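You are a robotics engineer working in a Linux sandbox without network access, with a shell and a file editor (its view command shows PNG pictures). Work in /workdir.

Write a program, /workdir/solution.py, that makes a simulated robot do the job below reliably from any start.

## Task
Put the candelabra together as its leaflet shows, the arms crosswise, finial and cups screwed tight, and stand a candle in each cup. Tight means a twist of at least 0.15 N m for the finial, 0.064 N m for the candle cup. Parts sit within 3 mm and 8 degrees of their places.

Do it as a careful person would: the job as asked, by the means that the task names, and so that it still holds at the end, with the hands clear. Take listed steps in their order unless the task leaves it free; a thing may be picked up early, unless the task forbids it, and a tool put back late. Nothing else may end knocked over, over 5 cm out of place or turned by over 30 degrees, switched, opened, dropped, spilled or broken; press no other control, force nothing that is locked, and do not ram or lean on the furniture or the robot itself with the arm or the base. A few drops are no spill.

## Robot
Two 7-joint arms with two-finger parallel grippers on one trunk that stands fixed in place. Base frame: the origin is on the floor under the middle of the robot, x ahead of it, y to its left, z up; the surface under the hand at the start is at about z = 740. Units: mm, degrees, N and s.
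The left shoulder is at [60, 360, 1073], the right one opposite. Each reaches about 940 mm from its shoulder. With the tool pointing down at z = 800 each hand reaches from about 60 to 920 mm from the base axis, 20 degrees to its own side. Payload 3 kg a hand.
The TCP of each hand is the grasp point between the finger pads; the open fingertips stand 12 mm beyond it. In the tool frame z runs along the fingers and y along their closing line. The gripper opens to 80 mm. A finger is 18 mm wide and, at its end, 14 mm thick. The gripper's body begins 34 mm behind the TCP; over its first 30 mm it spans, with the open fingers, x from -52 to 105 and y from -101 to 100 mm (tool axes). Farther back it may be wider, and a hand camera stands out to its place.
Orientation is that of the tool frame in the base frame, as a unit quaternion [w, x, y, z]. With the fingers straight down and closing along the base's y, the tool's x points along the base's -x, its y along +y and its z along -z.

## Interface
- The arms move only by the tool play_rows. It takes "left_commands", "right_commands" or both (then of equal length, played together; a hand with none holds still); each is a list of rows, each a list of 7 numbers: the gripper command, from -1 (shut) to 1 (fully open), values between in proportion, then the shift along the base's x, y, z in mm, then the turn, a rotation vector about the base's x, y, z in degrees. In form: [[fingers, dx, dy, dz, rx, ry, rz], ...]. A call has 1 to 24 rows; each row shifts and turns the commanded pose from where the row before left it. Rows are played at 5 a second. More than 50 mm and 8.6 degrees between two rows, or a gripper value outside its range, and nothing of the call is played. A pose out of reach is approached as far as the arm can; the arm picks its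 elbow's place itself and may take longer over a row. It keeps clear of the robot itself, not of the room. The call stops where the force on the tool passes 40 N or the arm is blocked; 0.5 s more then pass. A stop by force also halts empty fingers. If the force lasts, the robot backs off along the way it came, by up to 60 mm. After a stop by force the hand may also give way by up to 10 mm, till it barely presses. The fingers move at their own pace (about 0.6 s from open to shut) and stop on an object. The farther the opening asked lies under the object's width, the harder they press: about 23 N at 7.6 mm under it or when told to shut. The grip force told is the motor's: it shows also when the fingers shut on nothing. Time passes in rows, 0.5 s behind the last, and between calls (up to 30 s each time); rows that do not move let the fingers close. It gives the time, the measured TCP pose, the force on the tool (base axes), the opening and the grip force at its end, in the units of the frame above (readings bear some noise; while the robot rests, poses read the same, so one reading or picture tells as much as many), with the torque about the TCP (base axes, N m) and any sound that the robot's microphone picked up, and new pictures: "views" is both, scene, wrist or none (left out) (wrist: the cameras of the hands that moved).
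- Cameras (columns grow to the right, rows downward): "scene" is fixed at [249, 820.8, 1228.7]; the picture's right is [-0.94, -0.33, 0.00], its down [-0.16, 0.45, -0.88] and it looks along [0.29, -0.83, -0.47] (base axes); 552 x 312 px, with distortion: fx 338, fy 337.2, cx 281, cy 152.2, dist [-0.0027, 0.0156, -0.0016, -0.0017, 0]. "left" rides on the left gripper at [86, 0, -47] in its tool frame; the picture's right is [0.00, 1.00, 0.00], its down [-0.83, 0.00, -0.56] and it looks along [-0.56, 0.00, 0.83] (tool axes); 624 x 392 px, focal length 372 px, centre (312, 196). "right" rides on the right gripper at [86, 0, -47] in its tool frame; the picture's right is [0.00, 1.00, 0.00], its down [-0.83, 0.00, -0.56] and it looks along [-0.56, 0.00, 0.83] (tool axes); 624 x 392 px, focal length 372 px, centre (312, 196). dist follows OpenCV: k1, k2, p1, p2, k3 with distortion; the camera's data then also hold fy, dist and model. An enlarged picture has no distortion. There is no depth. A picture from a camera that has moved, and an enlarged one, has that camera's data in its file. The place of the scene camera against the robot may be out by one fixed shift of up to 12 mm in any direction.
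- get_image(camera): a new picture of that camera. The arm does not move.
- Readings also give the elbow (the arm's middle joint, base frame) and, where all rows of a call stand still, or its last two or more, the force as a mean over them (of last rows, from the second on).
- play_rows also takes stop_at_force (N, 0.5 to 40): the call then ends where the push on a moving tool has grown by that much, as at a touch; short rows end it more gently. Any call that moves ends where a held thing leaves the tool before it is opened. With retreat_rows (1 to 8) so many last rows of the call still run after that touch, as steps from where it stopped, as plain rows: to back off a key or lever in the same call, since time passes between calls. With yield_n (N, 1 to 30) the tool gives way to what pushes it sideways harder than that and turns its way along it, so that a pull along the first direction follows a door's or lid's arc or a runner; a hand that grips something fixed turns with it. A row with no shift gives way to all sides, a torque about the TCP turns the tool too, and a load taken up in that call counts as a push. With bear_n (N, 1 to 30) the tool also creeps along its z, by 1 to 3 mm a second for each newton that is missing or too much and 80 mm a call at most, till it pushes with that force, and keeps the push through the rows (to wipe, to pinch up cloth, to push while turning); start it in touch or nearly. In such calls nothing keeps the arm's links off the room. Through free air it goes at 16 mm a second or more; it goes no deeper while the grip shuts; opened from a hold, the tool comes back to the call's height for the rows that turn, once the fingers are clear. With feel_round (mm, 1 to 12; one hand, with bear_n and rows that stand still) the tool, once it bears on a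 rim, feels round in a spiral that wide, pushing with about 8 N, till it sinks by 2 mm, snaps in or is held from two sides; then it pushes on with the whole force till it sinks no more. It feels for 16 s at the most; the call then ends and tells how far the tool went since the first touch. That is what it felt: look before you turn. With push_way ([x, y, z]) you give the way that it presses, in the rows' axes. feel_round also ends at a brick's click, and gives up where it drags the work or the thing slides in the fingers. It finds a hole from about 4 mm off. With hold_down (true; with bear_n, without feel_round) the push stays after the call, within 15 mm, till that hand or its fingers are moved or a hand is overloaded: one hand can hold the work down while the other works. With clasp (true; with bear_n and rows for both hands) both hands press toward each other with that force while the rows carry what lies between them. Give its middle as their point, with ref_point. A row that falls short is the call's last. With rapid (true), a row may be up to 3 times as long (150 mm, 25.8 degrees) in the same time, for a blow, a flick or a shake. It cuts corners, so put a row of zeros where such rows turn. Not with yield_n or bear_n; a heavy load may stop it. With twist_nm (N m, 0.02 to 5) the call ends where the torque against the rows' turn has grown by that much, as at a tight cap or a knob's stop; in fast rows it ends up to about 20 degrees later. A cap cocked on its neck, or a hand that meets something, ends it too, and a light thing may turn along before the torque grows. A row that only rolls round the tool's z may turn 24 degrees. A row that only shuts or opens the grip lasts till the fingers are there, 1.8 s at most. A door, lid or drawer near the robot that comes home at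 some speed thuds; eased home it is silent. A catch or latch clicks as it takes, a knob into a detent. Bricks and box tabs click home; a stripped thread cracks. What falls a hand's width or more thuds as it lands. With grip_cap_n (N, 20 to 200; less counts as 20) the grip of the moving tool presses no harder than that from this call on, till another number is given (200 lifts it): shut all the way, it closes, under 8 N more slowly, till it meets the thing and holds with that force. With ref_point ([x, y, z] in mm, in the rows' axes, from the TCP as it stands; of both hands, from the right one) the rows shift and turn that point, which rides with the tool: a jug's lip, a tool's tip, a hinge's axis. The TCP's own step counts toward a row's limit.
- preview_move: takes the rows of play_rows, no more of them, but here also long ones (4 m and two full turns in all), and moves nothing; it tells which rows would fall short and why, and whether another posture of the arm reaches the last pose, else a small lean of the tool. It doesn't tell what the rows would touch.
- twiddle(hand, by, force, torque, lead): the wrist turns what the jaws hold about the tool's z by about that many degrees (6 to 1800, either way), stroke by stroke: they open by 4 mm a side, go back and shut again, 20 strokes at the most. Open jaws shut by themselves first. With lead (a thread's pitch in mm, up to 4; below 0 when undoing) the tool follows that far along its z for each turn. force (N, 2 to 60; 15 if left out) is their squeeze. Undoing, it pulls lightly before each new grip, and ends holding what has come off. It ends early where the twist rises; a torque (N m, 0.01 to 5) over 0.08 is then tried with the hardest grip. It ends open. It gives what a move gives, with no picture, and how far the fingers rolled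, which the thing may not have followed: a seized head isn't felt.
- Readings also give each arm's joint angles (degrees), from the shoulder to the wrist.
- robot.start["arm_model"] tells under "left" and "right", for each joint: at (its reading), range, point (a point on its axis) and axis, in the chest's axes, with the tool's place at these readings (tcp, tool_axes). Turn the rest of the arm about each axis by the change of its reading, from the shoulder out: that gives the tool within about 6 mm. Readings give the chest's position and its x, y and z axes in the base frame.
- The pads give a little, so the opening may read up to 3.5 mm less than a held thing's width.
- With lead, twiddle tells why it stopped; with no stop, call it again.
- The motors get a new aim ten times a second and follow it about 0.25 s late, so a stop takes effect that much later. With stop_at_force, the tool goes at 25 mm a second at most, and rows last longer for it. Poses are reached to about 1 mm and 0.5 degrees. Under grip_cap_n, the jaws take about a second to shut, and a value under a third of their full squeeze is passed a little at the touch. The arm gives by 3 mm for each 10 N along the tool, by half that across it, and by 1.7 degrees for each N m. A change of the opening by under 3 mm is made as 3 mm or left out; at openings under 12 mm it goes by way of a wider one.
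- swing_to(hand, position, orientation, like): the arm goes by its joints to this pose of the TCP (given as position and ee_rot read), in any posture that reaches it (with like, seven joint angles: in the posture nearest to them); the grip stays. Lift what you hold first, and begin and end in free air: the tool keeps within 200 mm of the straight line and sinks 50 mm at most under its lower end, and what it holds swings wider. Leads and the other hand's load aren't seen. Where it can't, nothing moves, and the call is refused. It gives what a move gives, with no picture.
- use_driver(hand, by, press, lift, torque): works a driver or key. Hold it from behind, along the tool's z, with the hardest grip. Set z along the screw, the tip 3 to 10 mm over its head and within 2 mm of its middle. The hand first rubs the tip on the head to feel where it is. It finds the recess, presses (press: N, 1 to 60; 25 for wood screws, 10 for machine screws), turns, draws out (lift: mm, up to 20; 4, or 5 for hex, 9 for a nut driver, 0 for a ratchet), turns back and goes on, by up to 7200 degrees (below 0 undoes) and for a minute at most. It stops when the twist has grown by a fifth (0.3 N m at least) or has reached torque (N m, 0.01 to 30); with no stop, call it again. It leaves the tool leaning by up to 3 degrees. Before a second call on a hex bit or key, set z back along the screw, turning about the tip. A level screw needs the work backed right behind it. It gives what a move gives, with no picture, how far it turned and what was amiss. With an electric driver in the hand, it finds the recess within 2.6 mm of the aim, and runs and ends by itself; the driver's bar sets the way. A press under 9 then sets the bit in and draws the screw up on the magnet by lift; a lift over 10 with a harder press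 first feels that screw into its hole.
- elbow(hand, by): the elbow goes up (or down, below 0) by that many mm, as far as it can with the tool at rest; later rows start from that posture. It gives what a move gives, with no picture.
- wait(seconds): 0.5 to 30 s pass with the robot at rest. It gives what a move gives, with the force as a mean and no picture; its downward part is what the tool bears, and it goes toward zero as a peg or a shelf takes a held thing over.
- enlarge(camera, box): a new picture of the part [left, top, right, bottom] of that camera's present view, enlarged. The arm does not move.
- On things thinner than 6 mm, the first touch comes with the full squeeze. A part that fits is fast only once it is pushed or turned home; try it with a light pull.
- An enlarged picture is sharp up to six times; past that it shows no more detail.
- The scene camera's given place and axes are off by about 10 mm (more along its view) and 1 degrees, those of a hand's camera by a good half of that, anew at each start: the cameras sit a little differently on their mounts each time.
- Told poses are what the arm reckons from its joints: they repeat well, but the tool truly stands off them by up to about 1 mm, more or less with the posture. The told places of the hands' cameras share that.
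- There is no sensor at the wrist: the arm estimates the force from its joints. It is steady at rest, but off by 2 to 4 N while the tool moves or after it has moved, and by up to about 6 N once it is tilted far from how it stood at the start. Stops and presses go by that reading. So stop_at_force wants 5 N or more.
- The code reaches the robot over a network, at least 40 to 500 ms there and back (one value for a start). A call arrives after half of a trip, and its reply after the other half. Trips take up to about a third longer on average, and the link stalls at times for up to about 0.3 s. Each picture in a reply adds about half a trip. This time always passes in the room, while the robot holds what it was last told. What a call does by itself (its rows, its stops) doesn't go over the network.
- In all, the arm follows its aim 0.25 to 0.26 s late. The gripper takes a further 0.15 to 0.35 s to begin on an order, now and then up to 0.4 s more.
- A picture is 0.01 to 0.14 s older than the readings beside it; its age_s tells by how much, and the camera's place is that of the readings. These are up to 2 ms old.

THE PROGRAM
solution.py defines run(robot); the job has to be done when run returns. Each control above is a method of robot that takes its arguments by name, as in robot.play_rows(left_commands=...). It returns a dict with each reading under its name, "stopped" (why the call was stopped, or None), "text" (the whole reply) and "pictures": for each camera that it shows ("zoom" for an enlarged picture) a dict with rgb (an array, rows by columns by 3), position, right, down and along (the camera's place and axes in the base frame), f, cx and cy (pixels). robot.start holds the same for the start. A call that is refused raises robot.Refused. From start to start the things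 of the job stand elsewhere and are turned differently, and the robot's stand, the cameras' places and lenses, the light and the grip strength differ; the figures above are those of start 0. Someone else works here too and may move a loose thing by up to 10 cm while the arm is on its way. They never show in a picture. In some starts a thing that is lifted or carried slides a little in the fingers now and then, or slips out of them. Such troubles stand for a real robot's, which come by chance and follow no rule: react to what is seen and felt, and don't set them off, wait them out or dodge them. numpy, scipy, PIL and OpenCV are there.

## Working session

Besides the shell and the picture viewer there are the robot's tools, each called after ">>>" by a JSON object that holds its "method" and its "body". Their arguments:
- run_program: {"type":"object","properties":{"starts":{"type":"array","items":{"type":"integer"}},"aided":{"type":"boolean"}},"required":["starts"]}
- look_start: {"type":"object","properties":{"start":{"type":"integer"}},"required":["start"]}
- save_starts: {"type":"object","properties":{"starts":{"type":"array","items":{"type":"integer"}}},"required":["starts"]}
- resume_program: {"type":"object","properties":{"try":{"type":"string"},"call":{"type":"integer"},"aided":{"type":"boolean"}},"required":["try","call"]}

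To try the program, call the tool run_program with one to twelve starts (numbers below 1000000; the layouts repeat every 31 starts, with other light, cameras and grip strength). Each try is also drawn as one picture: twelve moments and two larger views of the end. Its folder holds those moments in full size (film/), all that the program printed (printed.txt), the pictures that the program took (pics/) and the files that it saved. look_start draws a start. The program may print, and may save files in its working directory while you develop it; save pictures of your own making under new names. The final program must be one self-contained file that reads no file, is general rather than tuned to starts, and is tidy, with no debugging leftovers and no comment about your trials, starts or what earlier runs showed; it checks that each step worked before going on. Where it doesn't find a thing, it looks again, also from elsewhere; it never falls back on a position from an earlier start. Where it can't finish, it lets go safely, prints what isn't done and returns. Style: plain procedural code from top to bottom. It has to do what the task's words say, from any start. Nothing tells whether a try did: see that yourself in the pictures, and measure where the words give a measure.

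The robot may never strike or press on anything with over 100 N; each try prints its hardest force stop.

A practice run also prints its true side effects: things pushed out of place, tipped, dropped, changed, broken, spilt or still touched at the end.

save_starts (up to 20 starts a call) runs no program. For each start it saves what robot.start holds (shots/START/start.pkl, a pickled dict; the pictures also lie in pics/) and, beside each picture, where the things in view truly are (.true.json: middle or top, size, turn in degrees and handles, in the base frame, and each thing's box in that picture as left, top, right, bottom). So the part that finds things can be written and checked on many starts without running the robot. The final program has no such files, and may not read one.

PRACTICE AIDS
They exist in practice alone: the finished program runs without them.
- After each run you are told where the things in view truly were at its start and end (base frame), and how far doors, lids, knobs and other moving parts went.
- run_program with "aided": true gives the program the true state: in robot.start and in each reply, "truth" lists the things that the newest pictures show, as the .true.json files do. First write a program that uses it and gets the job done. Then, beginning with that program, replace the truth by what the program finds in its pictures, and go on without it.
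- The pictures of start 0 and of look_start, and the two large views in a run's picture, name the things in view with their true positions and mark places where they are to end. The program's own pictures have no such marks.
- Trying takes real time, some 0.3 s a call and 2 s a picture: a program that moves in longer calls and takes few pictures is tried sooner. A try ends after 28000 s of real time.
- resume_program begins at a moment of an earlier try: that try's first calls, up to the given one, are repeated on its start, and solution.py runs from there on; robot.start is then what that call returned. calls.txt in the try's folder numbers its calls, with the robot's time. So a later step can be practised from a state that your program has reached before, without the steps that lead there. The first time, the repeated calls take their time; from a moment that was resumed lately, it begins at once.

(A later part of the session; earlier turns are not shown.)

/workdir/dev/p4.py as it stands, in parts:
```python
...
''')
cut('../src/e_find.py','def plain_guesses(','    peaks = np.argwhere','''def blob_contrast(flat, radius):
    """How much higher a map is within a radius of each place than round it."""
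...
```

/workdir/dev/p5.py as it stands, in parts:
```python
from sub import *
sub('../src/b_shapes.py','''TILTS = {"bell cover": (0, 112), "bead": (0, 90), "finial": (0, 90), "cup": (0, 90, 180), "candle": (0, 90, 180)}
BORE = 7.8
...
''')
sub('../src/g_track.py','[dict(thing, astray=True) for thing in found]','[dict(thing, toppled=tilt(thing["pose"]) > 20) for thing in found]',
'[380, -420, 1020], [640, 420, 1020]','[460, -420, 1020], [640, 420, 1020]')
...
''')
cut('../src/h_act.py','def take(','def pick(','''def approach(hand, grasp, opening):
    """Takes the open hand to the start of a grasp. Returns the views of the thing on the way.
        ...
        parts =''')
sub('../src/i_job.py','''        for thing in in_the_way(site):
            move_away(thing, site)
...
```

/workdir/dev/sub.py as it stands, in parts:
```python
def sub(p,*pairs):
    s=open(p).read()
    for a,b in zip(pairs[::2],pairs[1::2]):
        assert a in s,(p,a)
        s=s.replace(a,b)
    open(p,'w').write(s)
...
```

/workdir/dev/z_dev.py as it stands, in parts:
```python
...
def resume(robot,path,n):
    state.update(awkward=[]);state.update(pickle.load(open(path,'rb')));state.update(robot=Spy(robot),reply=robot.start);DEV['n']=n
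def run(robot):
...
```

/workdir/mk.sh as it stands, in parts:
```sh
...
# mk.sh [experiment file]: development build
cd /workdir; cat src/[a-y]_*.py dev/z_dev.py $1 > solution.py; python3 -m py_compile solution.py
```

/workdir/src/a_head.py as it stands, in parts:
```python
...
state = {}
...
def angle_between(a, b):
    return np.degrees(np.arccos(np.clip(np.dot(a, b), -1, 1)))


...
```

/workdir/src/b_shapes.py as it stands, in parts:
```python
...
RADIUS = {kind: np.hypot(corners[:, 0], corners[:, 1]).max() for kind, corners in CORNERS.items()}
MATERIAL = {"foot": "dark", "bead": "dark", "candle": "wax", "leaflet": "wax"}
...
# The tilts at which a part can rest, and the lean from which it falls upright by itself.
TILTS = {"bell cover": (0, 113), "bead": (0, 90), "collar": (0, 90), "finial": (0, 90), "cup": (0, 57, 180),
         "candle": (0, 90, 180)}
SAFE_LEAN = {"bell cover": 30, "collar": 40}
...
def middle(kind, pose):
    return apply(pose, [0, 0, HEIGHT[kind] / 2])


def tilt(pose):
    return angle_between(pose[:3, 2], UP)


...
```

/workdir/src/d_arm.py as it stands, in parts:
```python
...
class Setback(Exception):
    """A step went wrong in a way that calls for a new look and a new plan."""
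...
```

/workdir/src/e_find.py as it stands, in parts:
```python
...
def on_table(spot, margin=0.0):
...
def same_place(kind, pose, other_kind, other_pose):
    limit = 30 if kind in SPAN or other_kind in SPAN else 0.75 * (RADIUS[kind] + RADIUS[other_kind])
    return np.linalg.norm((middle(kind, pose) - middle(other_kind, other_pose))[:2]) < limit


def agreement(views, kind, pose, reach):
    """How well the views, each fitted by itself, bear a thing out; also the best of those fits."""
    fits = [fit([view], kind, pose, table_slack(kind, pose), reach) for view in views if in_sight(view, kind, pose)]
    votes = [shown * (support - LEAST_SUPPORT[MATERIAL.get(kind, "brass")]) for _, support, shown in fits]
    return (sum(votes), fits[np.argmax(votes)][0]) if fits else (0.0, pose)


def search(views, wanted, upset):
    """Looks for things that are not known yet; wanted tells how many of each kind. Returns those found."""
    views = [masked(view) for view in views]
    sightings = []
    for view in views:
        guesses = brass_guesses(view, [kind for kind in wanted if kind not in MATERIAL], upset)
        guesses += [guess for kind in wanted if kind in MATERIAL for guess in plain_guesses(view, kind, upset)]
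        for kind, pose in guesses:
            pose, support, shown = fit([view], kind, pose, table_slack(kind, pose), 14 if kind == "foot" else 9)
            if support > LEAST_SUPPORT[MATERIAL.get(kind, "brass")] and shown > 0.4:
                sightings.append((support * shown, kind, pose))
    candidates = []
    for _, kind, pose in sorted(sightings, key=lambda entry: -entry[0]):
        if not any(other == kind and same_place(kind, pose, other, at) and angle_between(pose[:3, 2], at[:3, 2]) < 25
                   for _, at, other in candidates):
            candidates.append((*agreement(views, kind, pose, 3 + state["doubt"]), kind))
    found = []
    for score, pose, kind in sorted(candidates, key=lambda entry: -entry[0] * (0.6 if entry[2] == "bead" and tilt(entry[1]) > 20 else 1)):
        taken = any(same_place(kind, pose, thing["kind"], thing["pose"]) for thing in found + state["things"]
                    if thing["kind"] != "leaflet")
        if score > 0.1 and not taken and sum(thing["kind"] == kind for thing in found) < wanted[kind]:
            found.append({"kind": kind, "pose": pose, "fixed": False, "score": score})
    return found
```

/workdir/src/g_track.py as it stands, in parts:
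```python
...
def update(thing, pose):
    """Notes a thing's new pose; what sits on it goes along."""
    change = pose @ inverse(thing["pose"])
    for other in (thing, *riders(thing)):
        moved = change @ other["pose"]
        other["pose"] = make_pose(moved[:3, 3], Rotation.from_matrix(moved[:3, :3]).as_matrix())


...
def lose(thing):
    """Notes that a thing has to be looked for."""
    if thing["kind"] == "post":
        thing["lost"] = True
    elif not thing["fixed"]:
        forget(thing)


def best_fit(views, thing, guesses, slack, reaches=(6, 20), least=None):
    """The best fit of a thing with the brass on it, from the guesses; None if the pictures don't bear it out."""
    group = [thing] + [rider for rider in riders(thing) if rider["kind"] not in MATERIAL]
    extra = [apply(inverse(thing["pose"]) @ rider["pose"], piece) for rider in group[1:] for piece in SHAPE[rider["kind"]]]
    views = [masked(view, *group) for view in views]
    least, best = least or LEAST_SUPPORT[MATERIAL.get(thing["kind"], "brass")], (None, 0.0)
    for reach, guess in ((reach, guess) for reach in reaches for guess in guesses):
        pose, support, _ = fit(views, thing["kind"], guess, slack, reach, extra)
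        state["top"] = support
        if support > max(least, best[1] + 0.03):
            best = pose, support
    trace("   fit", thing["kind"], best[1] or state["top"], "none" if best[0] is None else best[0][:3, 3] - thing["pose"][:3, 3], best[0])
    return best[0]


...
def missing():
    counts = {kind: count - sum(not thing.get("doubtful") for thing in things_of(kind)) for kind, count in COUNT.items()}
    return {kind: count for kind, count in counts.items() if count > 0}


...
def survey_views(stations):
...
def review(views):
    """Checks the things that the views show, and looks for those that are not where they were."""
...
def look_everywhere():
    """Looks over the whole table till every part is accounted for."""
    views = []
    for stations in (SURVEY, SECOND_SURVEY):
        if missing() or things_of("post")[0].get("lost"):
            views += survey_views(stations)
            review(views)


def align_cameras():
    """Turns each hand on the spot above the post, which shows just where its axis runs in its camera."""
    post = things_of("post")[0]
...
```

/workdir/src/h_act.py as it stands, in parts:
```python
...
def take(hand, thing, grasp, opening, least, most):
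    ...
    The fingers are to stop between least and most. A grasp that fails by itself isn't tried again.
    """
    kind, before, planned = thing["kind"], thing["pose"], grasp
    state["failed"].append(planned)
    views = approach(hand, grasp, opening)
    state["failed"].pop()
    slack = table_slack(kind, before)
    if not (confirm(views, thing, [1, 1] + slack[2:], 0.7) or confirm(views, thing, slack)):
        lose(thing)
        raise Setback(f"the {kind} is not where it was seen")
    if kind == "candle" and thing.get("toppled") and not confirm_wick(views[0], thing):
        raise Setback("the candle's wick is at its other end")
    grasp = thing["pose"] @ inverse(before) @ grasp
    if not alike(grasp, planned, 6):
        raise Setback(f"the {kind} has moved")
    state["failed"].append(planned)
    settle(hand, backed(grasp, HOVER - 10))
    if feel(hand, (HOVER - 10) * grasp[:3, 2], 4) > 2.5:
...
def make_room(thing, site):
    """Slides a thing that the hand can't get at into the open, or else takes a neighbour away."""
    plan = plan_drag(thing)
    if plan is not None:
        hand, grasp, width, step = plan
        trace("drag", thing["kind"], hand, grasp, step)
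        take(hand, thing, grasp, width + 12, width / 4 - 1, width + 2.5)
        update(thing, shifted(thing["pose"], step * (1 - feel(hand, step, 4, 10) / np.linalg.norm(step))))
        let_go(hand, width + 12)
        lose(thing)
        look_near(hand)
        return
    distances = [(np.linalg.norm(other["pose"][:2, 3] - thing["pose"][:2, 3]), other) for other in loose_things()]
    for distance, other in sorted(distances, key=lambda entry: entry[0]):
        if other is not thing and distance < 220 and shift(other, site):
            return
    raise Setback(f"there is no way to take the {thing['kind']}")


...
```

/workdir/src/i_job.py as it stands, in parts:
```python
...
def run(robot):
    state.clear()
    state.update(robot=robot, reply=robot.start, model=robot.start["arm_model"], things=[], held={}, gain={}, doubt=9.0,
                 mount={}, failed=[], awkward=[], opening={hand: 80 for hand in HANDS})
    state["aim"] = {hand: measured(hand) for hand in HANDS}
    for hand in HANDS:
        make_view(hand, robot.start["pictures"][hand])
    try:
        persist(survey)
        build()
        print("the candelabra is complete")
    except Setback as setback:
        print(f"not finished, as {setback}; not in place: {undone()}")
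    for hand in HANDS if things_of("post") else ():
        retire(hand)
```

```bash
cd /workdir; for s in 1 4 9 14; do echo == $s; grep -E "DROPPED|TRUE|RIGHTED|GAVE|NOTFOUND|leant|wick" runs/034_start$s/log.txt | cut -c1-200; done
```

```text
== 1
#78 t111 DROPPED cup [733.0, -137.6, 805.0] 68.77 18.75
#86 t122 TRUE ([741.0, -172.0, 760.0], 'y', -96.0, 'tilt', 57, [726.0, 795.0])
#127 t188 RIGHTED ([500.0, -360.0, 820.0], 'y', -110.0, 'tilt', 1, [801.0, 840.0])
#141 t209 DROPPED candle [628.3, -261.8, 806.9] 99.62 14.31
#152 t224 TRUE ([625.0, -229.0, 763.0], 'y', -23.0, 'tilt', 0, [740.0, 787.0])
#152 t224 RIGHTED ([625.0, -229.0, 763.0], 'y', -23.0, 'tilt', 0, [740.0, 787.0])
#167 t248 DROPPED bead [747.8, 428.7, 795.0] 70.24 24.57
#180 t265 TRUE ([751.0, 383.0, 758.0], 'y', -162.0, 'tilt', 90, [733.0, 782.0])
#293 t462 RIGHTED ([660.0, 381.0, 819.0], 'y', -94.0, 'tilt', 180, [801.0, 837.0])
#307 t485 DROPPED cup [595.5, -460.7, 805.1] 76.13 13.19
#315 t496 TRUE ([660.0, -438.0, 762.0], 'y', 119.0, 'tilt', 90, [731.0, 793.0])
#418 t667 GAVE UP the cup is not where it was seen
#434 t696 DROPPED candle [783.7, -498.4, 807.0] 66.72 23.58
#447 t713 TRUE ([781.0, -495.0, 763.0], 'y', 103.0, 'tilt', 0, [740.0, 787.0])
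#447 t713 RIGHTED ([717.0, -479.0, 763.0], 'y', -37.0, 'tilt', 0, [740.0, 787.0])
#459 t733 DROPPED cup [644.8, -196.8, 805.7] 77.51 7.15
#466 t741 TRUE ([660.0, -438.0, 762.0], 'y', 119.0, 'tilt', 90, [731.0, 793.0])
#593 t908 NOTFOUND cup
#605 t929 DROPPED candle [765.5, -360.0, 806.8] 74.36 20.27
#617 t945 TRUE ([611.0, -278.0, 758.0], 'y', -19.0, 'tilt', 90, [737.0, 778.0])
#620 t950    wick False 0.29
#620 t950 PRINT setback: the candle's wick is at its other end
#633 t969    wick True 0.25
#655 t1000    wick True 0.37
#682 t1043    wick True 0.30
#696 t1065 RIGHTED ([599.0, -339.0, 826.0], 'y', -149.0, 'tilt', 0, [803.0, 850.0])
#713 t1092 DROPPED bell cover [414.1, 210.0, 809.0] 61.73 17.51
#720 t1102 TRUE ([385.0, 288.0, 758.0], 'y', 174.0, 'tilt', 0, [740.0, 776.0])
#720 t1102 RIGHTED ([385.0, 288.0, 758.0], 'y', 174.0, 'tilt', 0, [740.0, 776.0])
#738 t1130 DROPPED collar [723.8, -72.8, 783.1] 93.65 6.68
#745 t1139 TRUE ([703.0, -65.0, 754.0], 'y', -32.0, 'tilt', 90, [734.0, 775.0])
#781 t1198 RIGHTED ([481.0, 140.0, 813.0], 'y', -47.0, 'tilt', 140, [796.0, 831.0])
#795 t1218 DROPPED short arm [633.5, 177.7, 783.6] 99.80 3.74
#801 t1226 TRUE ([632.0, 178.0, 751.0], 'y', 1.0, 'tilt', 0, [740.0, 763.0])
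#801 t1226 RIGHTED ([632.0, 178.0, 751.0], 'y', 1.0, 'tilt', 0, [740.0, 763.0])
#816 t1250 DROPPED cup [500.6, -359.8, 804.8] 83.94 14.15
#825 t1262 TRUE ([651.0, -444.0, 760.0], 'y', 90.0, 'tilt', 62, [724.0, 797.0])
#844 t1294 RIGHTED ([651.0, -444.0, 760.0], 'y', 90.0, 'tilt', 62, [724.0, 797.0])
#859 t1318 DROPPED candle [716.7, -478.2, 807.3] 96.72 24.55
#873 t1336 TRUE ([717.0, -479.0, 763.0], 'y', -37.0, 'tilt', 0, [740.0, 787.0])
#873 t1336 RIGHTED ([599.0, -339.0, 763.0], 'y', -149.0, 'tilt', 0, [740.0, 787.0])
== 4
#77 t122 DROPPED cup [779.1, -304.8, 804.7] 86.38 18.56
#89 t140 TRUE ([783.0, -270.0, 760.0], 'y', -60.0, 'tilt', 57, [726.0, 795.0])
#156 t263 RIGHTED ([540.0, -280.0, 820.0], 'y', -8.0, 'tilt', 1, [800.0, 840.0])
#171 t287 DROPPED candle [689.2, -409.4, 807.5] 68.89 12.19
#180 t300 TRUE ([683.0, -383.0, 763.0], 'y', -18.0, 'tilt', 0, [740.0, 787.0])
#180 t300 RIGHTED ([683.0, -383.0, 763.0], 'y', -18.0, 'tilt', 0, [740.0, 787.0])
#193 t323 DROPPED bead [668.0, -61.4, 795.0] 60.97 8.00
#202 t336 TRUE ([669.0, -61.0, 758.0], 'y', 52.0, 'tilt', 0, [740.0, 776.0])
#202 t336 RIGHTED ([669.0, -61.0, 758.0], 'y', 52.0, 'tilt', 0, [740.0, 776.0])
#215 t360 DROPPED cup [790.2, -404.5, 804.7] 69.63 17.20
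#223 t372 TRUE ([791.0, -405.0, 759.0], 'y', 56.0, 'tilt', 0, [740.0, 779.0])
#247 t418 RIGHTED ([540.0, -280.0, 759.0], 'y', -8.0, 'tilt', 0, [740.0, 779.0])
#262 t443 DROPPED candle [682.3, -380.0, 806.6] 59.40 19.23
#273 t459 TRUE ([683.0, -383.0, 763.0], 'y', -18.0, 'tilt', 0, [740.0, 787.0])
#273 t459 RIGHTED ([626.0, -259.0, 763.0], 'y', 118.0, 'tilt', 0, [740.0, 787.0])
#285 t480 DROPPED cup [488.9, -201.8, 804.6] 71.44 5.42
#292 t490 TRUE ([489.0, -202.0, 759.0], 'y', 163.0, 'tilt', 0, [740.0, 779.0])
#1121 t1747 GAVE UP the cup is not where it was seen
#1137 t1777 DROPPED candle [748.8, -232.0, 806.8] 94.78 16.62
#1148 t1793 TRUE ([750.0, -234.0, 763.0], 'y', -103.0, 'tilt', 0, [740.0, 787.0])
#1148 t1793 RIGHTED ([626.0, -259.0, 763.0], 'y', 118.0, 'tilt', 0, [740.0, 787.0])
#1165 t1823 DROPPED bell cover [809.7, 153.6, 809.3] 82.47 5.67
#1173 t1834 TRUE ([810.0, 152.0, 758.0], 'y', -56.0, 'tilt', 0, [740.0, 776.0])
#1173 t1834 RIGHTED ([810.0, 152.0, 758.0], 'y', -56.0, 'tilt', 0, [740.0, 776.0])
#1185 t1855 DROPPED collar [801.6, 244.4, 783.9] 72.72 6.28
#1193 t1866 TRUE ([803.0, 243.0, 746.0], 'y', 169.0, 'tilt', 0, [740.0, 752.0])
#1193 t1866 RIGHTED ([803.0, 243.0, 746.0], 'y', 169.0, 'tilt', 0, [740.0, 752.0])
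#1205 t1886 DROPPED short arm [685.4, 108.4, 784.5] 76.31 7.04
#1213 t1898 TRUE ([687.0, 108.0, 751.0], 'y', -100.0, 'tilt', 0, [740.0, 763.0])
#1213 t1898 RIGHTED ([687.0, 108.0, 751.0], 'y', -100.0, 'tilt', 0, [740.0, 763.0])
#1221 t1911 GAVE UP the cup is not where it was seen
#1238 t1941 DROPPED candle [547.3, -470.8, 806.5] 63.40 13.01
#1248 t1956 TRUE ([549.0, -473.0, 763.0], 'y', 48.0, 'tilt', 0, [740.0, 787.0])
#1248 t1956 RIGHTED ([549.0, -473.0, 763.0], 'y', 48.0, 'tilt', 0, [740.0, 787.0])
#1263 t1982 DROPPED long arm [533.1, -29.1, 784.6] 91.43 6.89
#1272 t1994 TRUE ([534.0, -30.0, 752.0], 'y', 106.0, 'tilt', 0, [740.0, 764.0])
#1272 t1994 RIGHTED ([534.0, -30.0, 752.0], 'y', 106.0, 'tilt', 0, [740.0, 764.0])
== 9
#76 t108 DROPPED cup [841.5, -427.9, 804.5] 96.30 10.84
#86 t122 TRUE ([717.0, -267.0, 760.0], 'y', 165.0, 'tilt', 57, [726.0, 795.0])
#107 t157 RIGHTED ([679.0, -319.0, 821.0], 'y', 146.0, 'tilt', 1, [801.0, 840.0])
#122 t180 DROPPED candle [786.6, -215.9, 806.7] 91.99 7.26
#129 t188 TRUE ([786.0, -210.0, 763.0], 'y', 58.0, 'tilt', 0, [740.0, 787.0])
#129 t188 RIGHTED ([623.0, -264.0, 763.0], 'y', -80.0, 'tilt', 0, [740.0, 787.0])
#142 t211 DROPPED bead [824.0, 239.0, 795.0] 83.16 11.02
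#153 t226 TRUE ([811.0, 154.0, 758.0], 'y', 12.0, 'tilt', 180, [740.0, 776.0])
#153 t226 RIGHTED ([811.0, 154.0, 758.0], 'y', 12.0, 'tilt', 180, [740.0, 776.0])
#165 t245 DROPPED cup [537.7, 14.0, 804.8] 98.18 15.91
#174 t257 TRUE ([592.0, -55.0, 759.0], 'y', 81.0, 'tilt', 180, [740.0, 779.0])
#230 t361 RIGHTED ([561.0, 141.0, 821.0], 'y', -131.0, 'tilt', 1, [800.0, 841.0])
#248 t389 DROPPED candle [624.6, -262.3, 807.5] 72.79 14.40
#257 t401 TRUE ([620.0, -230.0, 763.0], 'y', -80.0, 'tilt', 0, [740.0, 787.0])
#257 t401 RIGHTED ([620.0, -230.0, 763.0], 'y', -80.0, 'tilt', 0, [740.0, 787.0])
#268 t420 DROPPED cup [680.3, -320.3, 805.0] 67.36 7.08
#275 t428 TRUE ([635.0, -275.0, 760.0], 'y', -109.0, 'tilt', 58, [726.0, 795.0])
#315 t491 RIGHTED ([680.0, -301.0, 819.0], 'y', -127.0, 'tilt', 2, [799.0, 839.0])
#330 t513 DROPPED candle [589.1, -336.1, 806.8] 93.07 13.27
#338 t523 TRUE ([578.0, -301.0, 763.0], 'y', 30.0, 'tilt', 0, [740.0, 787.0])
#338 t523 RIGHTED ([578.0, -301.0, 763.0], 'y', 30.0, 'tilt', 0, [740.0, 787.0])
#352 t546 DROPPED bell cover [630.8, 309.7, 808.5] 91.77 19.09
#364 t561 TRUE ([625.0, 211.0, 770.0], 'y', 80.0, 'tilt', 39, [733.0, 806.0])
#489 t723 NOTFOUND bell cover
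#503 t747 DROPPED collar [783.1, 111.6, 783.2] 74.39 18.30
#512 t758 TRUE ([780.0, 110.0, 746.0], 'y', 114.0, 'tilt', 0, [740.0, 752.0])
#512 t758 RIGHTED ([780.0, 110.0, 746.0], 'y', 114.0, 'tilt', 0, [740.0, 752.0])
#525 t778 DROPPED short arm [687.1, 53.5, 783.8] 84.84 6.29
#533 t788 TRUE ([675.0, 55.0, 751.0], 'y', 98.0, 'tilt', 0, [740.0, 763.0])
#533 t788 RIGHTED ([675.0, 55.0, 751.0], 'y', 98.0, 'tilt', 0, [740.0, 763.0])
#548 t814 DROPPED cup [682.7, -301.9, 804.5] 78.46 22.50
#560 t830 TRUE ([672.0, -253.0, 759.0], 'y', -97.0, 'tilt', 0, [740.0, 779.0])
#581 t887 RIGHTED ([672.0, -253.0, 759.0], 'y', -97.0, 'tilt', 0, [740.0, 779.0])
#593 t906 DROPPED candle [758.0, -41.6, 807.0] 96.48 17.24
#602 t918 TRUE ([755.0, -17.0, 763.0], 'y', 129.0, 'tilt', 0, [740.0, 787.0])
#656 t988 GAVE UP there is no way to take the candle
#675 t1016 DROPPED long arm [389.9, 227.6, 784.1] 64.86 5.09
#683 t1026 TRUE ([395.0, 221.0, 752.0], 'y', -95.0, 'tilt', 0, [740.0, 764.0])
#749 t1112 RIGHTED ([395.0, 221.0, 752.0], 'y', -95.0, 'tilt', 0, [740.0, 764.0])
== 14
#76 t130 DROPPED cup [677.3, -456.6, 804.6] 64.69 15.91
#87 t147 TRUE ([668.0, -445.0, 760.0], 'y', 172.0, 'tilt', 57, [726.0, 795.0])
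#107 t184 RIGHTED ([661.0, -440.0, 820.0], 'y', -177.0, 'tilt', 1, [800.0, 840.0])
#121 t209 DROPPED candle [709.7, -283.2, 806.6] 95.97 16.44
#132 t226 TRUE ([712.0, -258.0, 763.0], 'y', -89.0, 'tilt', 0, [740.0, 787.0])
#132 t226 RIGHTED ([712.0, -258.0, 763.0], 'y', -89.0, 'tilt', 0, [740.0, 787.0])
#142 t244 GAVE UP out of reach
#171 t297 DROPPED cup [635.7, -71.8, 805.0] 57.19 9.58
#180 t312 TRUE ([622.0, 2.0, 759.0], 'y', -84.0, 'tilt', 180, [740.0, 779.0])
#973 t1719 GAVE UP the cup is not where it was seen
#988 t1748 DROPPED candle [535.8, -321.5, 806.5] 59.71 20.78
#996 t1762 TRUE ([540.0, -324.0, 763.0], 'y', 176.0, 'tilt', 0, [740.0, 787.0])
#996 t1762 RIGHTED ([540.0, -324.0, 763.0], 'y', 176.0, 'tilt', 0, [740.0, 787.0])
#1008 t1785 DROPPED cup [526.4, -175.5, 805.1] 90.07 13.87
#1016 t1797 TRUE ([410.0, -341.0, 762.0], 'y', 10.0, 'tilt', 90, [732.0, 792.0])
#1877 t3267 GAVE UP the cup is not where it was seen
#1895 t3305 DROPPED candle [711.6, -257.2, 807.0] 87.45 13.88
#1902 t3317 TRUE ([706.0, -266.0, 763.0], 'y', -90.0, 'tilt', 0, [740.0, 787.0])
#1902 t3317 RIGHTED ([706.0, -266.0, 763.0], 'y', -90.0, 'tilt', 0, [740.0, 787.0])
#1914 t3340 DROPPED bell cover [691.7, 16.3, 809.0] 84.22 8.14
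#1923 t3354 TRUE ([671.0, 23.0, 758.0], 'y', 67.0, 'tilt', 0, [740.0, 776.0])
#1923 t3354 RIGHTED ([671.0, 23.0, 758.0], 'y', 67.0, 'tilt', 0, [740.0, 776.0])
#1942 t3389 DROPPED collar [592.2, 150.5, 783.5] 79.16 10.69
#1948 t3398 TRUE ([584.0, 132.0, 746.0], 'y', 60.0, 'tilt', 0, [740.0, 752.0])
#1948 t3398 RIGHTED ([584.0, 132.0, 746.0], 'y', 60.0, 'tilt', 0, [740.0, 752.0])
#1960 t3420 DROPPED short arm [684.5, 239.0, 783.7] 59.22 3.38
#1968 t3432 TRUE ([673.0, 223.0, 751.0], 'y', -74.0, 'tilt', 0, [740.0, 763.0])
#1968 t3432 RIGHTED ([673.0, 223.0, 751.0], 'y', -74.0, 'tilt', 0, [740.0, 763.0])
#1983 t3461 DROPPED cup [660.5, -440.2, 805.3] 96.54 18.70
#1994 t3478 TRUE ([664.0, -397.0, 760.0], 'y', -160.0, 'tilt', 57, [726.0, 795.0])
```

```bash
cd /workdir; cat dev/lg.sh; dev/lg.sh 034_start14 132 230 | cut -c1-220 | head -90
```

```text
#!/bin/bash
# lg.sh RUN [from] [to]: compact log
awk -v a=${2:-0} -v b=${3:-99999} '{n=substr($1,2)+0; if(n>=a&&n<=b) print}' /workdir/runs/$1/log.txt | grep -vE "elbow|   fit (post|long arm|short arm) (0\.[789]|1\.0)|  truth a foot.*cover" | sed -E "s/\(. the force on the tool changed.*//; s/hand\): the force on the tool changed.*/force/" | cut -c1-${W:-150}
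#132 t226    found candle <710.9,-258.9,740.0 y0.0 t0.0> 1.17 {'candle': 1}
#132 t226 TRUE ([712.0, -258.0, 763.0], 'y', -89.0, 'tilt', 0, [740.0, 787.0])
#132 t226 CHECKPOINT drop
#132 t226   truth a foot[486, -19] y75 t0 z740.0
#132 t226 RIGHTED ([712.0, -258.0, 763.0], 'y', -89.0, 'tilt', 0, [740.0, 787.0])
#135 t231    fit bead 0.80 [-0.8, -0.3, 0.0] <771.1,-57.1,740.0 y0.0 t0.0>
#140 t241 width bead right 37.50 27.60 [30.3, -0.2, -0.2]
#142 t243    reply ['right hand out of reach, approached as far as the arm can: row 2 (row 2: the arm is stretched; short by 11.0 mm and 3.0 degrees)'
#142 t244 GAVE UP out of reach
#147 t251    grip bead [0.97, 0.97, 0.04, 0.04, 0.05] [-0.0, -0.2, 0.8] free 1.00 [-2.2, -0.4, 3.0] 0.28
#150 t256    reply ["stopped in row 11 (right force
#150 t259 set down bead 0.80
#162 t280    fit cup 0.96 [0.4, -0.4, 0.0] <635.9,-72.2,740.0 y113.6 t0.0>
#167 t290 width cup right 42.40 28.20 [89.9, -0.1, -0.1]
#171 t297 DROPPED cup [635.7, -71.8, 805.0] 57.19 9.58
#180 t312    found cup <621.2,1.2,779.0 y8.1 t180.0> 0.28 {'cup': 1}
#180 t312 TRUE ([622.0, 2.0, 759.0], 'y', -84.0, 'tilt', 180, [740.0, 779.0])
#180 t312 CHECKPOINT drop
#180 t312   truth a foot[486, -19] y75 t0 z740.0
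#180 t312 shift cup right <621.2,1.2,779.0 y8.1 t180.0> <580.0,-240.0,779.0 y98.1 t180.0>
#183 t347    fit cup 0.76 [0.1, -0.1, 0.0] <621.4,1.1,779.0 y8.1 t180.0>
#187 t356 width cup right 42.90 27.60 [60.0, 0.1, -0.1]
#193 t365    grip cup [0.93, 0.93, 0.0, 0.0, 0.0] [0.0, -0.1, -0.1] free 1.00 [4.4, -0.4, -3.5] 176.85
#196 t370    reply ["stopped in row 11 (right force
#196 t373 set down cup -0.40
#198 t376 shift cup right <580.0,-239.8,779.0 y-81.9 t180.0> <416.6,-320.8,761.7 y-80.0 t90.0>
#206 t411    fit cup 0.85 [0.0, -0.0, 0.0] <580.0,-239.8,779.0 y-81.9 t180.0>
#209 t419 width cup right 42.90 28.30 [99.9, 38.0, 0.2]
#217 t432    grip cup [0.88, 0.91, 0.97, 0.91, 0.91] [-0.3, -0.1, -1.6] free 1.00 [-0.1, -0.5, -0.0] 91.31
#220 t436    reply ["stopped in row 11 (right force
#220 t439 set down cup -1.20
```

```bash
cd /workdir; dev/lg.sh 034_start9 352 680 | cut -c1-220 | grep -v "fit " | head -70; dev/lg.sh 034_start4 285 380 | cut -c1-220 | head -50
```

```text
#352 t546 DROPPED bell cover [630.8, 309.7, 808.5] 91.77 19.09
#364 t561    gone candle <620.2,-229.4,740.0 y0.0 t0.0>
#364 t561    found candle <1074.8,188.1,757.9 y90.3 t90.0> 0.16 {'bell cover': 1, 'candle': 1}
#364 t561 TRUE ([625.0, 211.0, 770.0], 'y', 80.0, 'tilt', 39, [733.0, 806.0])
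#431 t648    found {'bell cover': 1}
#489 t723    found {'bell cover': 1}
#489 t723 NOTFOUND bell cover
#499 t740 width collar left 30.00 34.00 [19.9, -0.1, 0.1]
#503 t747 DROPPED collar [783.1, 111.6, 783.2] 74.39 18.30
#512 t758    found collar <779.7,109.9,740.0 y-176.9 t0.0> 0.90 {'collar': 1}
#512 t758 TRUE ([780.0, 110.0, 746.0], 'y', 114.0, 'tilt', 0, [740.0, 752.0])
#512 t758 CHECKPOINT drop
#512 t758   truth a foot[576, -145] y-18 t0 z740.0
#512 t758 RIGHTED ([780.0, 110.0, 746.0], 'y', 114.0, 'tilt', 0, [740.0, 752.0])
#521 t772 width short arm left 24.70 33.80 [-93.5, -0.1, 0.2]
#525 t778 DROPPED short arm [687.1, 53.5, 783.8] 84.84 6.29
#533 t788    found short arm <675.6,55.0,740.0 y97.7 t0.0> 0.68 {'short arm': 1}
#533 t788 TRUE ([675.0, 55.0, 751.0], 'y', 98.0, 'tilt', 0, [740.0, 763.0])
#533 t788 CHECKPOINT drop
#533 t788   truth a foot[576, -145] y-18 t0 z740.0
#533 t788 RIGHTED ([675.0, 55.0, 751.0], 'y', 98.0, 'tilt', 0, [740.0, 763.0])
#544 t808 width cup right 43.00 34.00 [90.2, -0.1, -0.2]
#548 t814 DROPPED cup [682.7, -301.9, 804.5] 78.46 22.50
#560 t830    found cup <680.2,-253.7,779.0 y-1.7 t180.0> 0.39 {'cup': 1}
#560 t830 TRUE ([672.0, -253.0, 759.0], 'y', -97.0, 'tilt', 0, [740.0, 779.0])
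#560 t830 CHECKPOINT drop
#560 t830   truth a foot[576, -145] y-18 t0 z740.0
#560 t830 shift cup right <680.2,-253.7,779.0 y-1.7 t180.0> <365.1,32.5,761.7 y-40.0 t90.0>
#569 t870 PRINT setback: the cup is not where it was seen
#581 t887    found cup <671.7,-253.9,740.0 y-167.4 t0.0> 0.57 {'cup': 1}
#581 t887 RIGHTED ([672.0, -253.0, 759.0], 'y', -97.0, 'tilt', 0, [740.0, 779.0])
#589 t900 width candle right 35.00 34.30 [70.0, 0.1, 0.1]
#593 t906 DROPPED candle [758.0, -41.6, 807.0] 96.48 17.24
#602 t918    found candle <756.3,-16.4,740.0 y0.0 t0.0> 0.79 {'candle': 1}
#602 t918 TRUE ([755.0, -17.0, 763.0], 'y', 129.0, 'tilt', 0, [740.0, 787.0])
#602 t918 CHECKPOINT drop
#602 t918   truth a foot[576, -145] y-18 t0 z740.0
#602 t918 PRINT setback: there is no way to take the candle
#608 t926 PRINT setback: there is no way to take the candle
#614 t934 PRINT setback: there is no way to take the candle
#620 t942 PRINT setback: there is no way to take the candle
#626 t949 PRINT setback: there is no way to take the candle
#632 t957 PRINT setback: there is no way to take the candle
#638 t965 PRINT setback: there is no way to take the candle
#644 t973 PRINT setback: there is no way to take the candle
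#650 t980 PRINT setback: there is no way to take the candle
#656 t988 PRINT setback: there is no way to take the candle
#656 t988 GAVE UP there is no way to take the candle
#671 t1010 width long arm left 25.00 34.00 [-97.0, 0.2, -0.2]
#675 t1016 DROPPED long arm [389.9, 227.6, 784.1] 64.86 5.09
#285 t480 DROPPED cup [488.9, -201.8, 804.6] 71.44 5.42
#292 t490    found {'cup': 1}
#292 t490 TRUE ([489.0, -202.0, 759.0], 'y', 163.0, 'tilt', 0, [740.0, 779.0])
#364 t596    found cup <493.2,-222.1,750.2 y-113.8 t57.0> 0.67 {'cup': 1}
#364 t596 CHECKPOINT drop
#364 t596   truth a foot[792, -81] y101 t0 z740.0
#364 t596 drag cup right <485.4,-239.2,760.8 y-30.0 t180.0> [30.3, 17.5, 0.0]
#368 t603    fit cup 0.34 none None
#368 t603    fit cup 0.35 none None
#368 t603 PRINT setback: the cup is not where it was seen
#378 t620    found {'cup': 1}
```

```bash
cd /workdir; cat dev/sub.py; dev/lg.sh 034_start1 167 330 | cut -c1-200 | head -60; grep -h "found candle" runs/034_start*/log.txt | grep -v "t0.0> [0-9.]* {" | cut -c1-160
```

```text
def sub(p,*pairs):
    s=open(p).read()
    for a,b in zip(pairs[::2],pairs[1::2]):
        assert a in s,(p,a)
        s=s.replace(a,b)
    open(p,'w').write(s)
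def cut(p,a,b,new):
    s=open(p).read();i=s.index(a);j=s.index(b,i) if b else len(s)
    open(p,'w').write(s[:i]+new+s[j:])
#167 t248 DROPPED bead [747.8, 428.7, 795.0] 70.24 24.57
#180 t265    found bead <757.0,365.7,758.8 y108.1 t90.0> 0.84 {'bead': 1}
#180 t265 TRUE ([751.0, 383.0, 758.0], 'y', -162.0, 'tilt', 90, [733.0, 782.0])
#180 t265 CHECKPOINT drop
#180 t265   truth a foot[585, -59] y-85 t0 z740.0
#180 t265 shift bead left <757.0,365.7,758.8 y108.1 t90.0> <725.6,382.9,758.8 y108.1 t90.0>
#183 t274    fit bead 0.89 [0.3, -0.1, 0.0] <757.3,365.7,758.8 y108.7 t90.0>
#188 t283 width bead left 35.10 30.90 [-71.6, 0.2, -0.0]
#192 t287    grip bead [0.91, 0.43, 0.05, 0.18, 0.07] [0.0, -0.1, 0.4] free 0.69 [-5.6, -0.9, 3.7] 87.18
#195 t294 set down bead -0.40
#197 t297 shift bead left <726.0,382.6,758.8 y108.1 t90.0> <685.6,382.9,758.8 y108.1 t90.0>
#200 t304    fit bead 0.83 [-0.1, -0.3, 0.0] <725.9,382.3,758.8 y108.1 t90.0>
#205 t312 width bead left 35.10 30.80 [-72.0, 0.2, -0.0]
#209 t316    grip bead [0.86, 0.38, 0.17, 0.16, 0.07] [-0.0, -0.1, 0.2] free 1.00 [1.8, -0.0, -4.1] 85.51
#212 t323 set down bead -1.10
#214 t326 shift bead left <685.8,382.5,758.8 y108.1 t90.0> <656.3,382.4,758.8 y78.1 t90.0>
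#217 t333    fit bead 0.82 [-0.4, -0.2, -0.0] <685.3,382.3,758.8 y107.6 t90.0>
#222 t341 width bead left 35.10 31.20 [-72.5, 0.2, -0.0]
#227 t347    grip bead [0.89, 0.34, 0.16, 0.16, 0.17] [0.0, -0.1, 0.1] free 0.73 [-6.4, -0.9, 4.4] 87.82
#230 t351    reply ["stopped in row 11 (left force
#230 t354 set down bead 0.00
#232 t356 shift bead left <656.6,382.3,758.8 y78.1 t90.0> <656.3,342.4,758.8 y78.1 t90.0>
#235 t363    fit bead 0.87 [0.6, 0.0, 0.0] <657.3,382.4,758.8 y79.1 t90.0>
#240 t371 width bead left 35.00 31.00 [-100.9, -0.1, 0.1]
#244 t375    grip bead [0.9, 0.38, 0.2, 0.11, 0.12] [0.0, -0.0, -0.3] free 0.99 [1.9, 0.3, -4.2] 86.22
#247 t382 set down bead -0.10
#249 t385 shift bead left <657.3,342.2,758.8 y78.1 t90.0> <648.0,346.6,758.8 y48.1 t90.0>
#252 t392    fit bead 0.83 [0.4, 0.2, 0.0] <657.7,342.3,758.8 y78.6 t90.0>
#257 t400 width bead left 35.10 31.30 [-101.6, -0.1, 0.2]
#261 t405    grip bead [0.86, 0.31, 0.13, 0.11, 0.09] [-0.0, -0.0, 0.2] free 0.70 [-17.2, -1.5, 14.7] 94.73
#264 t412 set down bead -1.20
#266 t415 shift bead left <648.4,346.1,758.8 y48.1 t90.0> <660.0,380.0,740.0 y108.1 t0.0>
#273 t429    fit bead 0.59 none None
#273 t429    fit bead 0.63 [0.7, 0.9, 0.0] <649.1,347.1,758.8 y48.0 t90.0>
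#278 t438 width bead left 35.10 30.70 [-132.2, 37.7, 0.1]
#288 t453    grip bead [0.55, 0.53, 0.52, 0.51, 0.51] [-0.3, -0.1, 4.9] free 0.69 [2.2, -0.5, 7.2] 6.23
#291 t457    reply ["stopped in row 7 (left force
#291 t459 set down bead 6.00
#293 t462 RIGHTED ([660.0, 381.0, 819.0], 'y', -94.0, 'tilt', 180, [801.0, 837.0])
#298 t470    fit cup 0.99 [-0.5, 0.8, 0.0] <595.2,-460.6,740.0 y134.8 t0.0>
#303 t479 width cup right 42.80 31.40 [90.0, -0.0, 0.0]
#307 t485 DROPPED cup [595.5, -460.7, 805.1] 76.13 13.19
#315 t496    found cup <648.7,-450.4,750.2 y45.8 t57.0> 0.25 {'cup': 1}
#315 t496 TRUE ([660.0, -438.0, 762.0], 'y', 119.0, 'tilt', 90, [731.0, 793.0])
#315 t496 CHECKPOINT drop
#315 t496   truth a foot[585, -59] y-85 t0 z740.0
#315 t496 drag cup right <661.8,-437.0,760.8 y-45.0 t180.0> [30.3, 17.5, 0.0]
#318 t501    fit cup 0.24 none None
#318 t501    fit cup 0.25 none None
#318 t501 PRINT setback: the cup is not where it was seen
#327 t515    found cup <645.9,-445.5,750.2 y28.0 t57.0> 0.29 {'cup': 1}
#327 t515 shift cup right <645.9,-445.5,750.2 y28.0 t57.0> <623.7,-439.4,750.2 y-2.0 t57.0>
#330 t522    fit cup 0.46 none None
#330 t522    fit cup 0.46 none None
#330 t522 PRINT setback: the cup is not where it was seen
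#447 t713    found candle <782.3,-496.4,740.0 y0.0 t0.0> 0.94 cup <646.0,-446.0,750.2 y28.1 t57.0> 0.33 {'cup': 1, 'candle': 1}
#1524 t2670    found candle <538.8,-323.5,740.0 y0.0 t0.0> 1.19 cup <416.4,-367.0,750.2 y106.8 t57.0> 0.14 {'cup': 1, 'candle': 1}
#1248 t1956    found candle <548.8,-436.6,740.0 y0.0 t0.0> 1.02 cup <485.3,-219.5,750.2 y-87.1 t57.0> 0.14 {'cup': 1, 'candle': 1}
#364 t561    found candle <1074.8,188.1,757.9 y90.3 t90.0> 0.16 {'bell cover': 1, 'candle': 1}
```

```bash
cd /workdir; cat dev/pv.py dev/hv.py; cd dev; python3 pv.py 034_start4 290 292 366 368 376 378
```

```text
# pv.py RUN call... : crops of the pictures taken at these calls
from hv import *
run=sys.argv[1];get=views_by_call(run);ims=[]
for n in map(int,sys.argv[2:]):
    v=get(n);im=(v['rgb'][...,::-1]*1.4).clip(0,255).astype('u1');cv2.putText(im,str(n),(5,25),0,.9,(255,255,0),2);ims.append(cv2.resize(im,None,fx=.55,fy=.55))
cv2.imwrite('/workdir/v.png',grid(ims,4))
# hover views of a kind in earlier runs
from dbg1 import *
import re
def views_by_call(run,cp=None):
    d=f'/workdir/runs/{run}'
    cps=sorted(glob.glob(d+'/cp_*.pkl'),key=lambda f:int(f.split('_')[-1][:-4]))
    st=pickle.load(open(cps[0],'rb'));state.clear();state.update(st)
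    calls=[int(l.split()[0]) for l in open(d+'/calls.txt') if 'get_image' in l]
    fs=sorted([f for f in glob.glob(d+'/pics/*_left.png')+glob.glob(d+'/pics/*_right.png') if '/000_' not in f],key=lambda f:int(os.path.basename(f).split('_')[0]))
    J={}
    for l in open(d+'/joints.txt'): J[int(l.split()[0])]=l
    M={}
    def get(n):
        f=fs[calls.index(n)];h=f[:-4].split('_')[-1]
        v=load(f[:-4],h,state['gain'][h])
        if h not in M:
            k=glob.glob(d+'/aim_*.pkl')+glob.glob(d+'/seat_*.pkl')
            for p in k:
                m=int(p.split('_')[-1][:-4]);w=pickle.load(open(p,'rb'))[1][-1]
                if w['hand']==h:
                    M[h]=inverse(w['tool'])@load(fs[calls.index(m)][:-4],h)['told'];break
            else: M[h]=CAM
        v['tool']=v['told']@inverse(M[h])
        j=J[max(m for m in J if m<=n and J[m].split()[2]==h[0])];v['opening']=float(j.split()[-1])
        return v
    return get
def hovers(kind,runs):
    for run in runs:
        try: get=views_by_call(run)
        except IndexError: continue
        L=open(f'/workdir/runs/{run}/log.txt').read().split('\n')
        for i,l in enumerate(L):
            if 'fit '+kind in l and 'seated' not in L[i+1] and 'fit post' not in L[i-1]:
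                n=int(l.split()[0][1:]);m=re.search(r'<(.*),(.*),(.*) y(.*) t(.*)>',l)
                try: v=get(n)
                except ValueError: continue
                yield run,n,v,(None if not m else [float(x) for x in m.groups()]),l
RUNS=sorted(os.path.basename(p) for p in glob.glob('/workdir/runs/026*')+glob.glob('/workdir/runs/031*'))Traceback (most recent call last):
  File "/workdir/dev/pv.py", line 5, in <module>
    v=get(n);im=(v['rgb'][...,::-1]*1.4).clip(0,255).astype('u1');cv2.putText(im,str(n),(5,25),0,.9,(255,255,0),2);ims.append(cv2.resize(im,None,fx=.55,fy=.55))
  File "/workdir/dev/hv.py", line 14, in get
    f=fs[calls.index(n)];h=f[:-4].split('_')[-1]
         ~~~~~~~~~~~^^^
ValueError: 290 is not in list
```

```bash
cd /workdir; python3 - <<'E'
import sys; sys.path.insert(0,'dev')
from sub import *
sub('src/b_shapes.py','"cup": (0, 57, 180),\n         "candle"','"cup": (0, 57, 90, 180),\n         "candle"')
sub('src/e_find.py','''and shown > 0.4:
''','''and shown > 0.4 and on_table(middle(kind, pose), -10):
''',
'''    found = []
    for score, pose, kind in sorted(candidates, key=lambda entry: -entry[0] * (0.6 if entry[2] == "bead" and tilt(entry[1]) > 20 else 1)):
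''','''    found = []
    candidates = [(score * (0.6 if kind in MATERIAL and tilt(pose) > 20 else 1), pose, kind) for score, pose, kind in candidates
                  if not any(other == kind and same_rest(kind, pose, at, 10) for other, at in state["mirages"])]
    for score, pose, kind in sorted(candidates, key=lambda entry: -entry[0]):
''',
'''        if not any(other == kind and same_place(kind, pose, other, at) and angle_between(pose[:3, 2], at[:3, 2]) < 25
                   for _, at, other in candidates):
''','''        if not any(other == kind and same_rest(kind, pose, at, min(1.5 * RADIUS[kind], 30)) for _, at, other in candidates):
''',
'''def agreement(''','''def same_rest(kind, pose, other, mm):
    return np.linalg.norm(middle(kind, pose) - middle(kind, other)) < mm and angle_between(pose[:3, 2], other[:3, 2]) < 25


def agreement(''')
sub('src/g_track.py','''            views += survey_views(stations)
            review(views)
''','''            views += survey_views(stations)
            review(views)
    if missing() and state["mirages"]:
        state["mirages"].clear()
        review(views)
''','''def best_fit(''','''def distrust(thing):
    """Notes that a thing isn't as the pictures seemed to show, so that it isn't believed there again."""
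    state["mirages"].append((thing["kind"], thing["pose"]))
    lose(thing)


def best_fit(''')
sub('src/h_act.py','''        lose(thing)
        raise Setback(f"the {kind} is not where it was seen")''','''        distrust(thing)
        review(views)
        raise Setback(f"the {kind} is not where it was seen")''',
'''    raise Setback(f"there is no way to take the {thing['kind']}")''','''    distrust(thing)
    raise Setback(f"there is no way to take the {thing['kind']}")''')
sub('src/i_job.py','failed=[], awkward=[],','failed=[], awkward=[], mirages=[],')
sub('dev/z_dev.py','failed=[], awkward=[],','failed=[], awkward=[], mirages=[],','state.update(awkward=[]);','state.update(awkward=[],mirages=[]);')
E
grep -n "awkward" dev/vis.py; cat dev/vis.py | head -40
```

```text
7:    state.clear(); state.update(mount={h:CAM.copy() for h in HANDS},things=[],held={},doubt=9.0,failed=[],awkward=[])
import sys,json,glob,os,time
sys.path.insert(0,'/workdir')
for n in sorted(glob.glob('/workdir/src/[a-y]_*.py')): exec(compile(open(n).read(),n,'exec'))
from mont import mont
CAM=make_pose([86,0,-47],np.array([[0,1,0],[-0.8261,0,-0.5635],[-0.5635,0,0.8261]]).T)
def reset():
    state.clear(); state.update(mount={h:CAM.copy() for h in HANDS},things=[],held={},doubt=9.0,failed=[],awkward=[])
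def load(f,hand,gain=1,opening=80):
    d=json.load(open(f+'.json')); rgb=cv2.imread(f+'.png')[...,::-1].astype('f4')*np.float32(gain)
    R=np.array([d['right'],d['down'],d['along']]).T; u,_,vt=np.linalg.svd(R)
    told=make_pose(d['position'],u@vt)
    return dict(rgb=np.ascontiguousarray(rgb),told=told,tool=told@inverse(CAM),opening=opening,f=d['f'],centre=np.array([d['cx'],d['cy']])-0.5,hand=hand,hidden=np.zeros(rgb.shape[:2],np.uint8),name=f)
def run_views(folder):
    g={h:100/np.median(load(f'{folder}/pics/000_{h}',h)['rgb'][:280].reshape(-1,3),0) for h in HANDS}
    fs=sorted(glob.glob(f'{folder}/pics/*_left.png')+glob.glob(f'{folder}/pics/*_right.png'))
    return [load(f[:-4],h,g[h]) for f in fs for h in [f[:-4].split('_')[-1]]]
def overlay(view,items,k=1):
    im=cv2.resize(view['rgb'][...,::-1].clip(0,255).astype('u1'),None,fx=k,fy=k,interpolation=cv2.INTER_CUBIC)
    for kind,pose in items:
        cam=inverse(pose)@camera_pose(view)
        p,n=outline(view,cam,SHAPE[kind],max(600,150*len(SHAPE[kind])))
        for u,v in (project(view,cam,p)+0.5)*k-0.5:
            if 0<=u<im.shape[1]-1 and 0<=v<im.shape[0]-1: im[int(round(v)),int(round(u))]=(255,0,255)
    return im
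NAME={'candelabra foot':'foot','black bead':'bead','candle cup':'cup','votive candle':'candle','candelabra leaflet':'leaflet'}
def truth(s):
    th={}
    for c in ['scene','left','right']:
        for t in json.load(open(f'/workdir/shots/{s}/pics/000_{c}.true.json'))['things']:
            th[(t['name'],tuple(t['centre']))]=dict(t,kind=NAME.get(t['name'],t['name']))
    return list(th.values())
reset()Traceback (most recent call last):
  File "<stdin>", line 44, in <module>
  File "/workdir/dev/sub.py", line 4, in sub
    assert a in s,(p,a)
           ^^^^^^
AssertionError: ('dev/z_dev.py', 'failed=[], awkward=[],')
```

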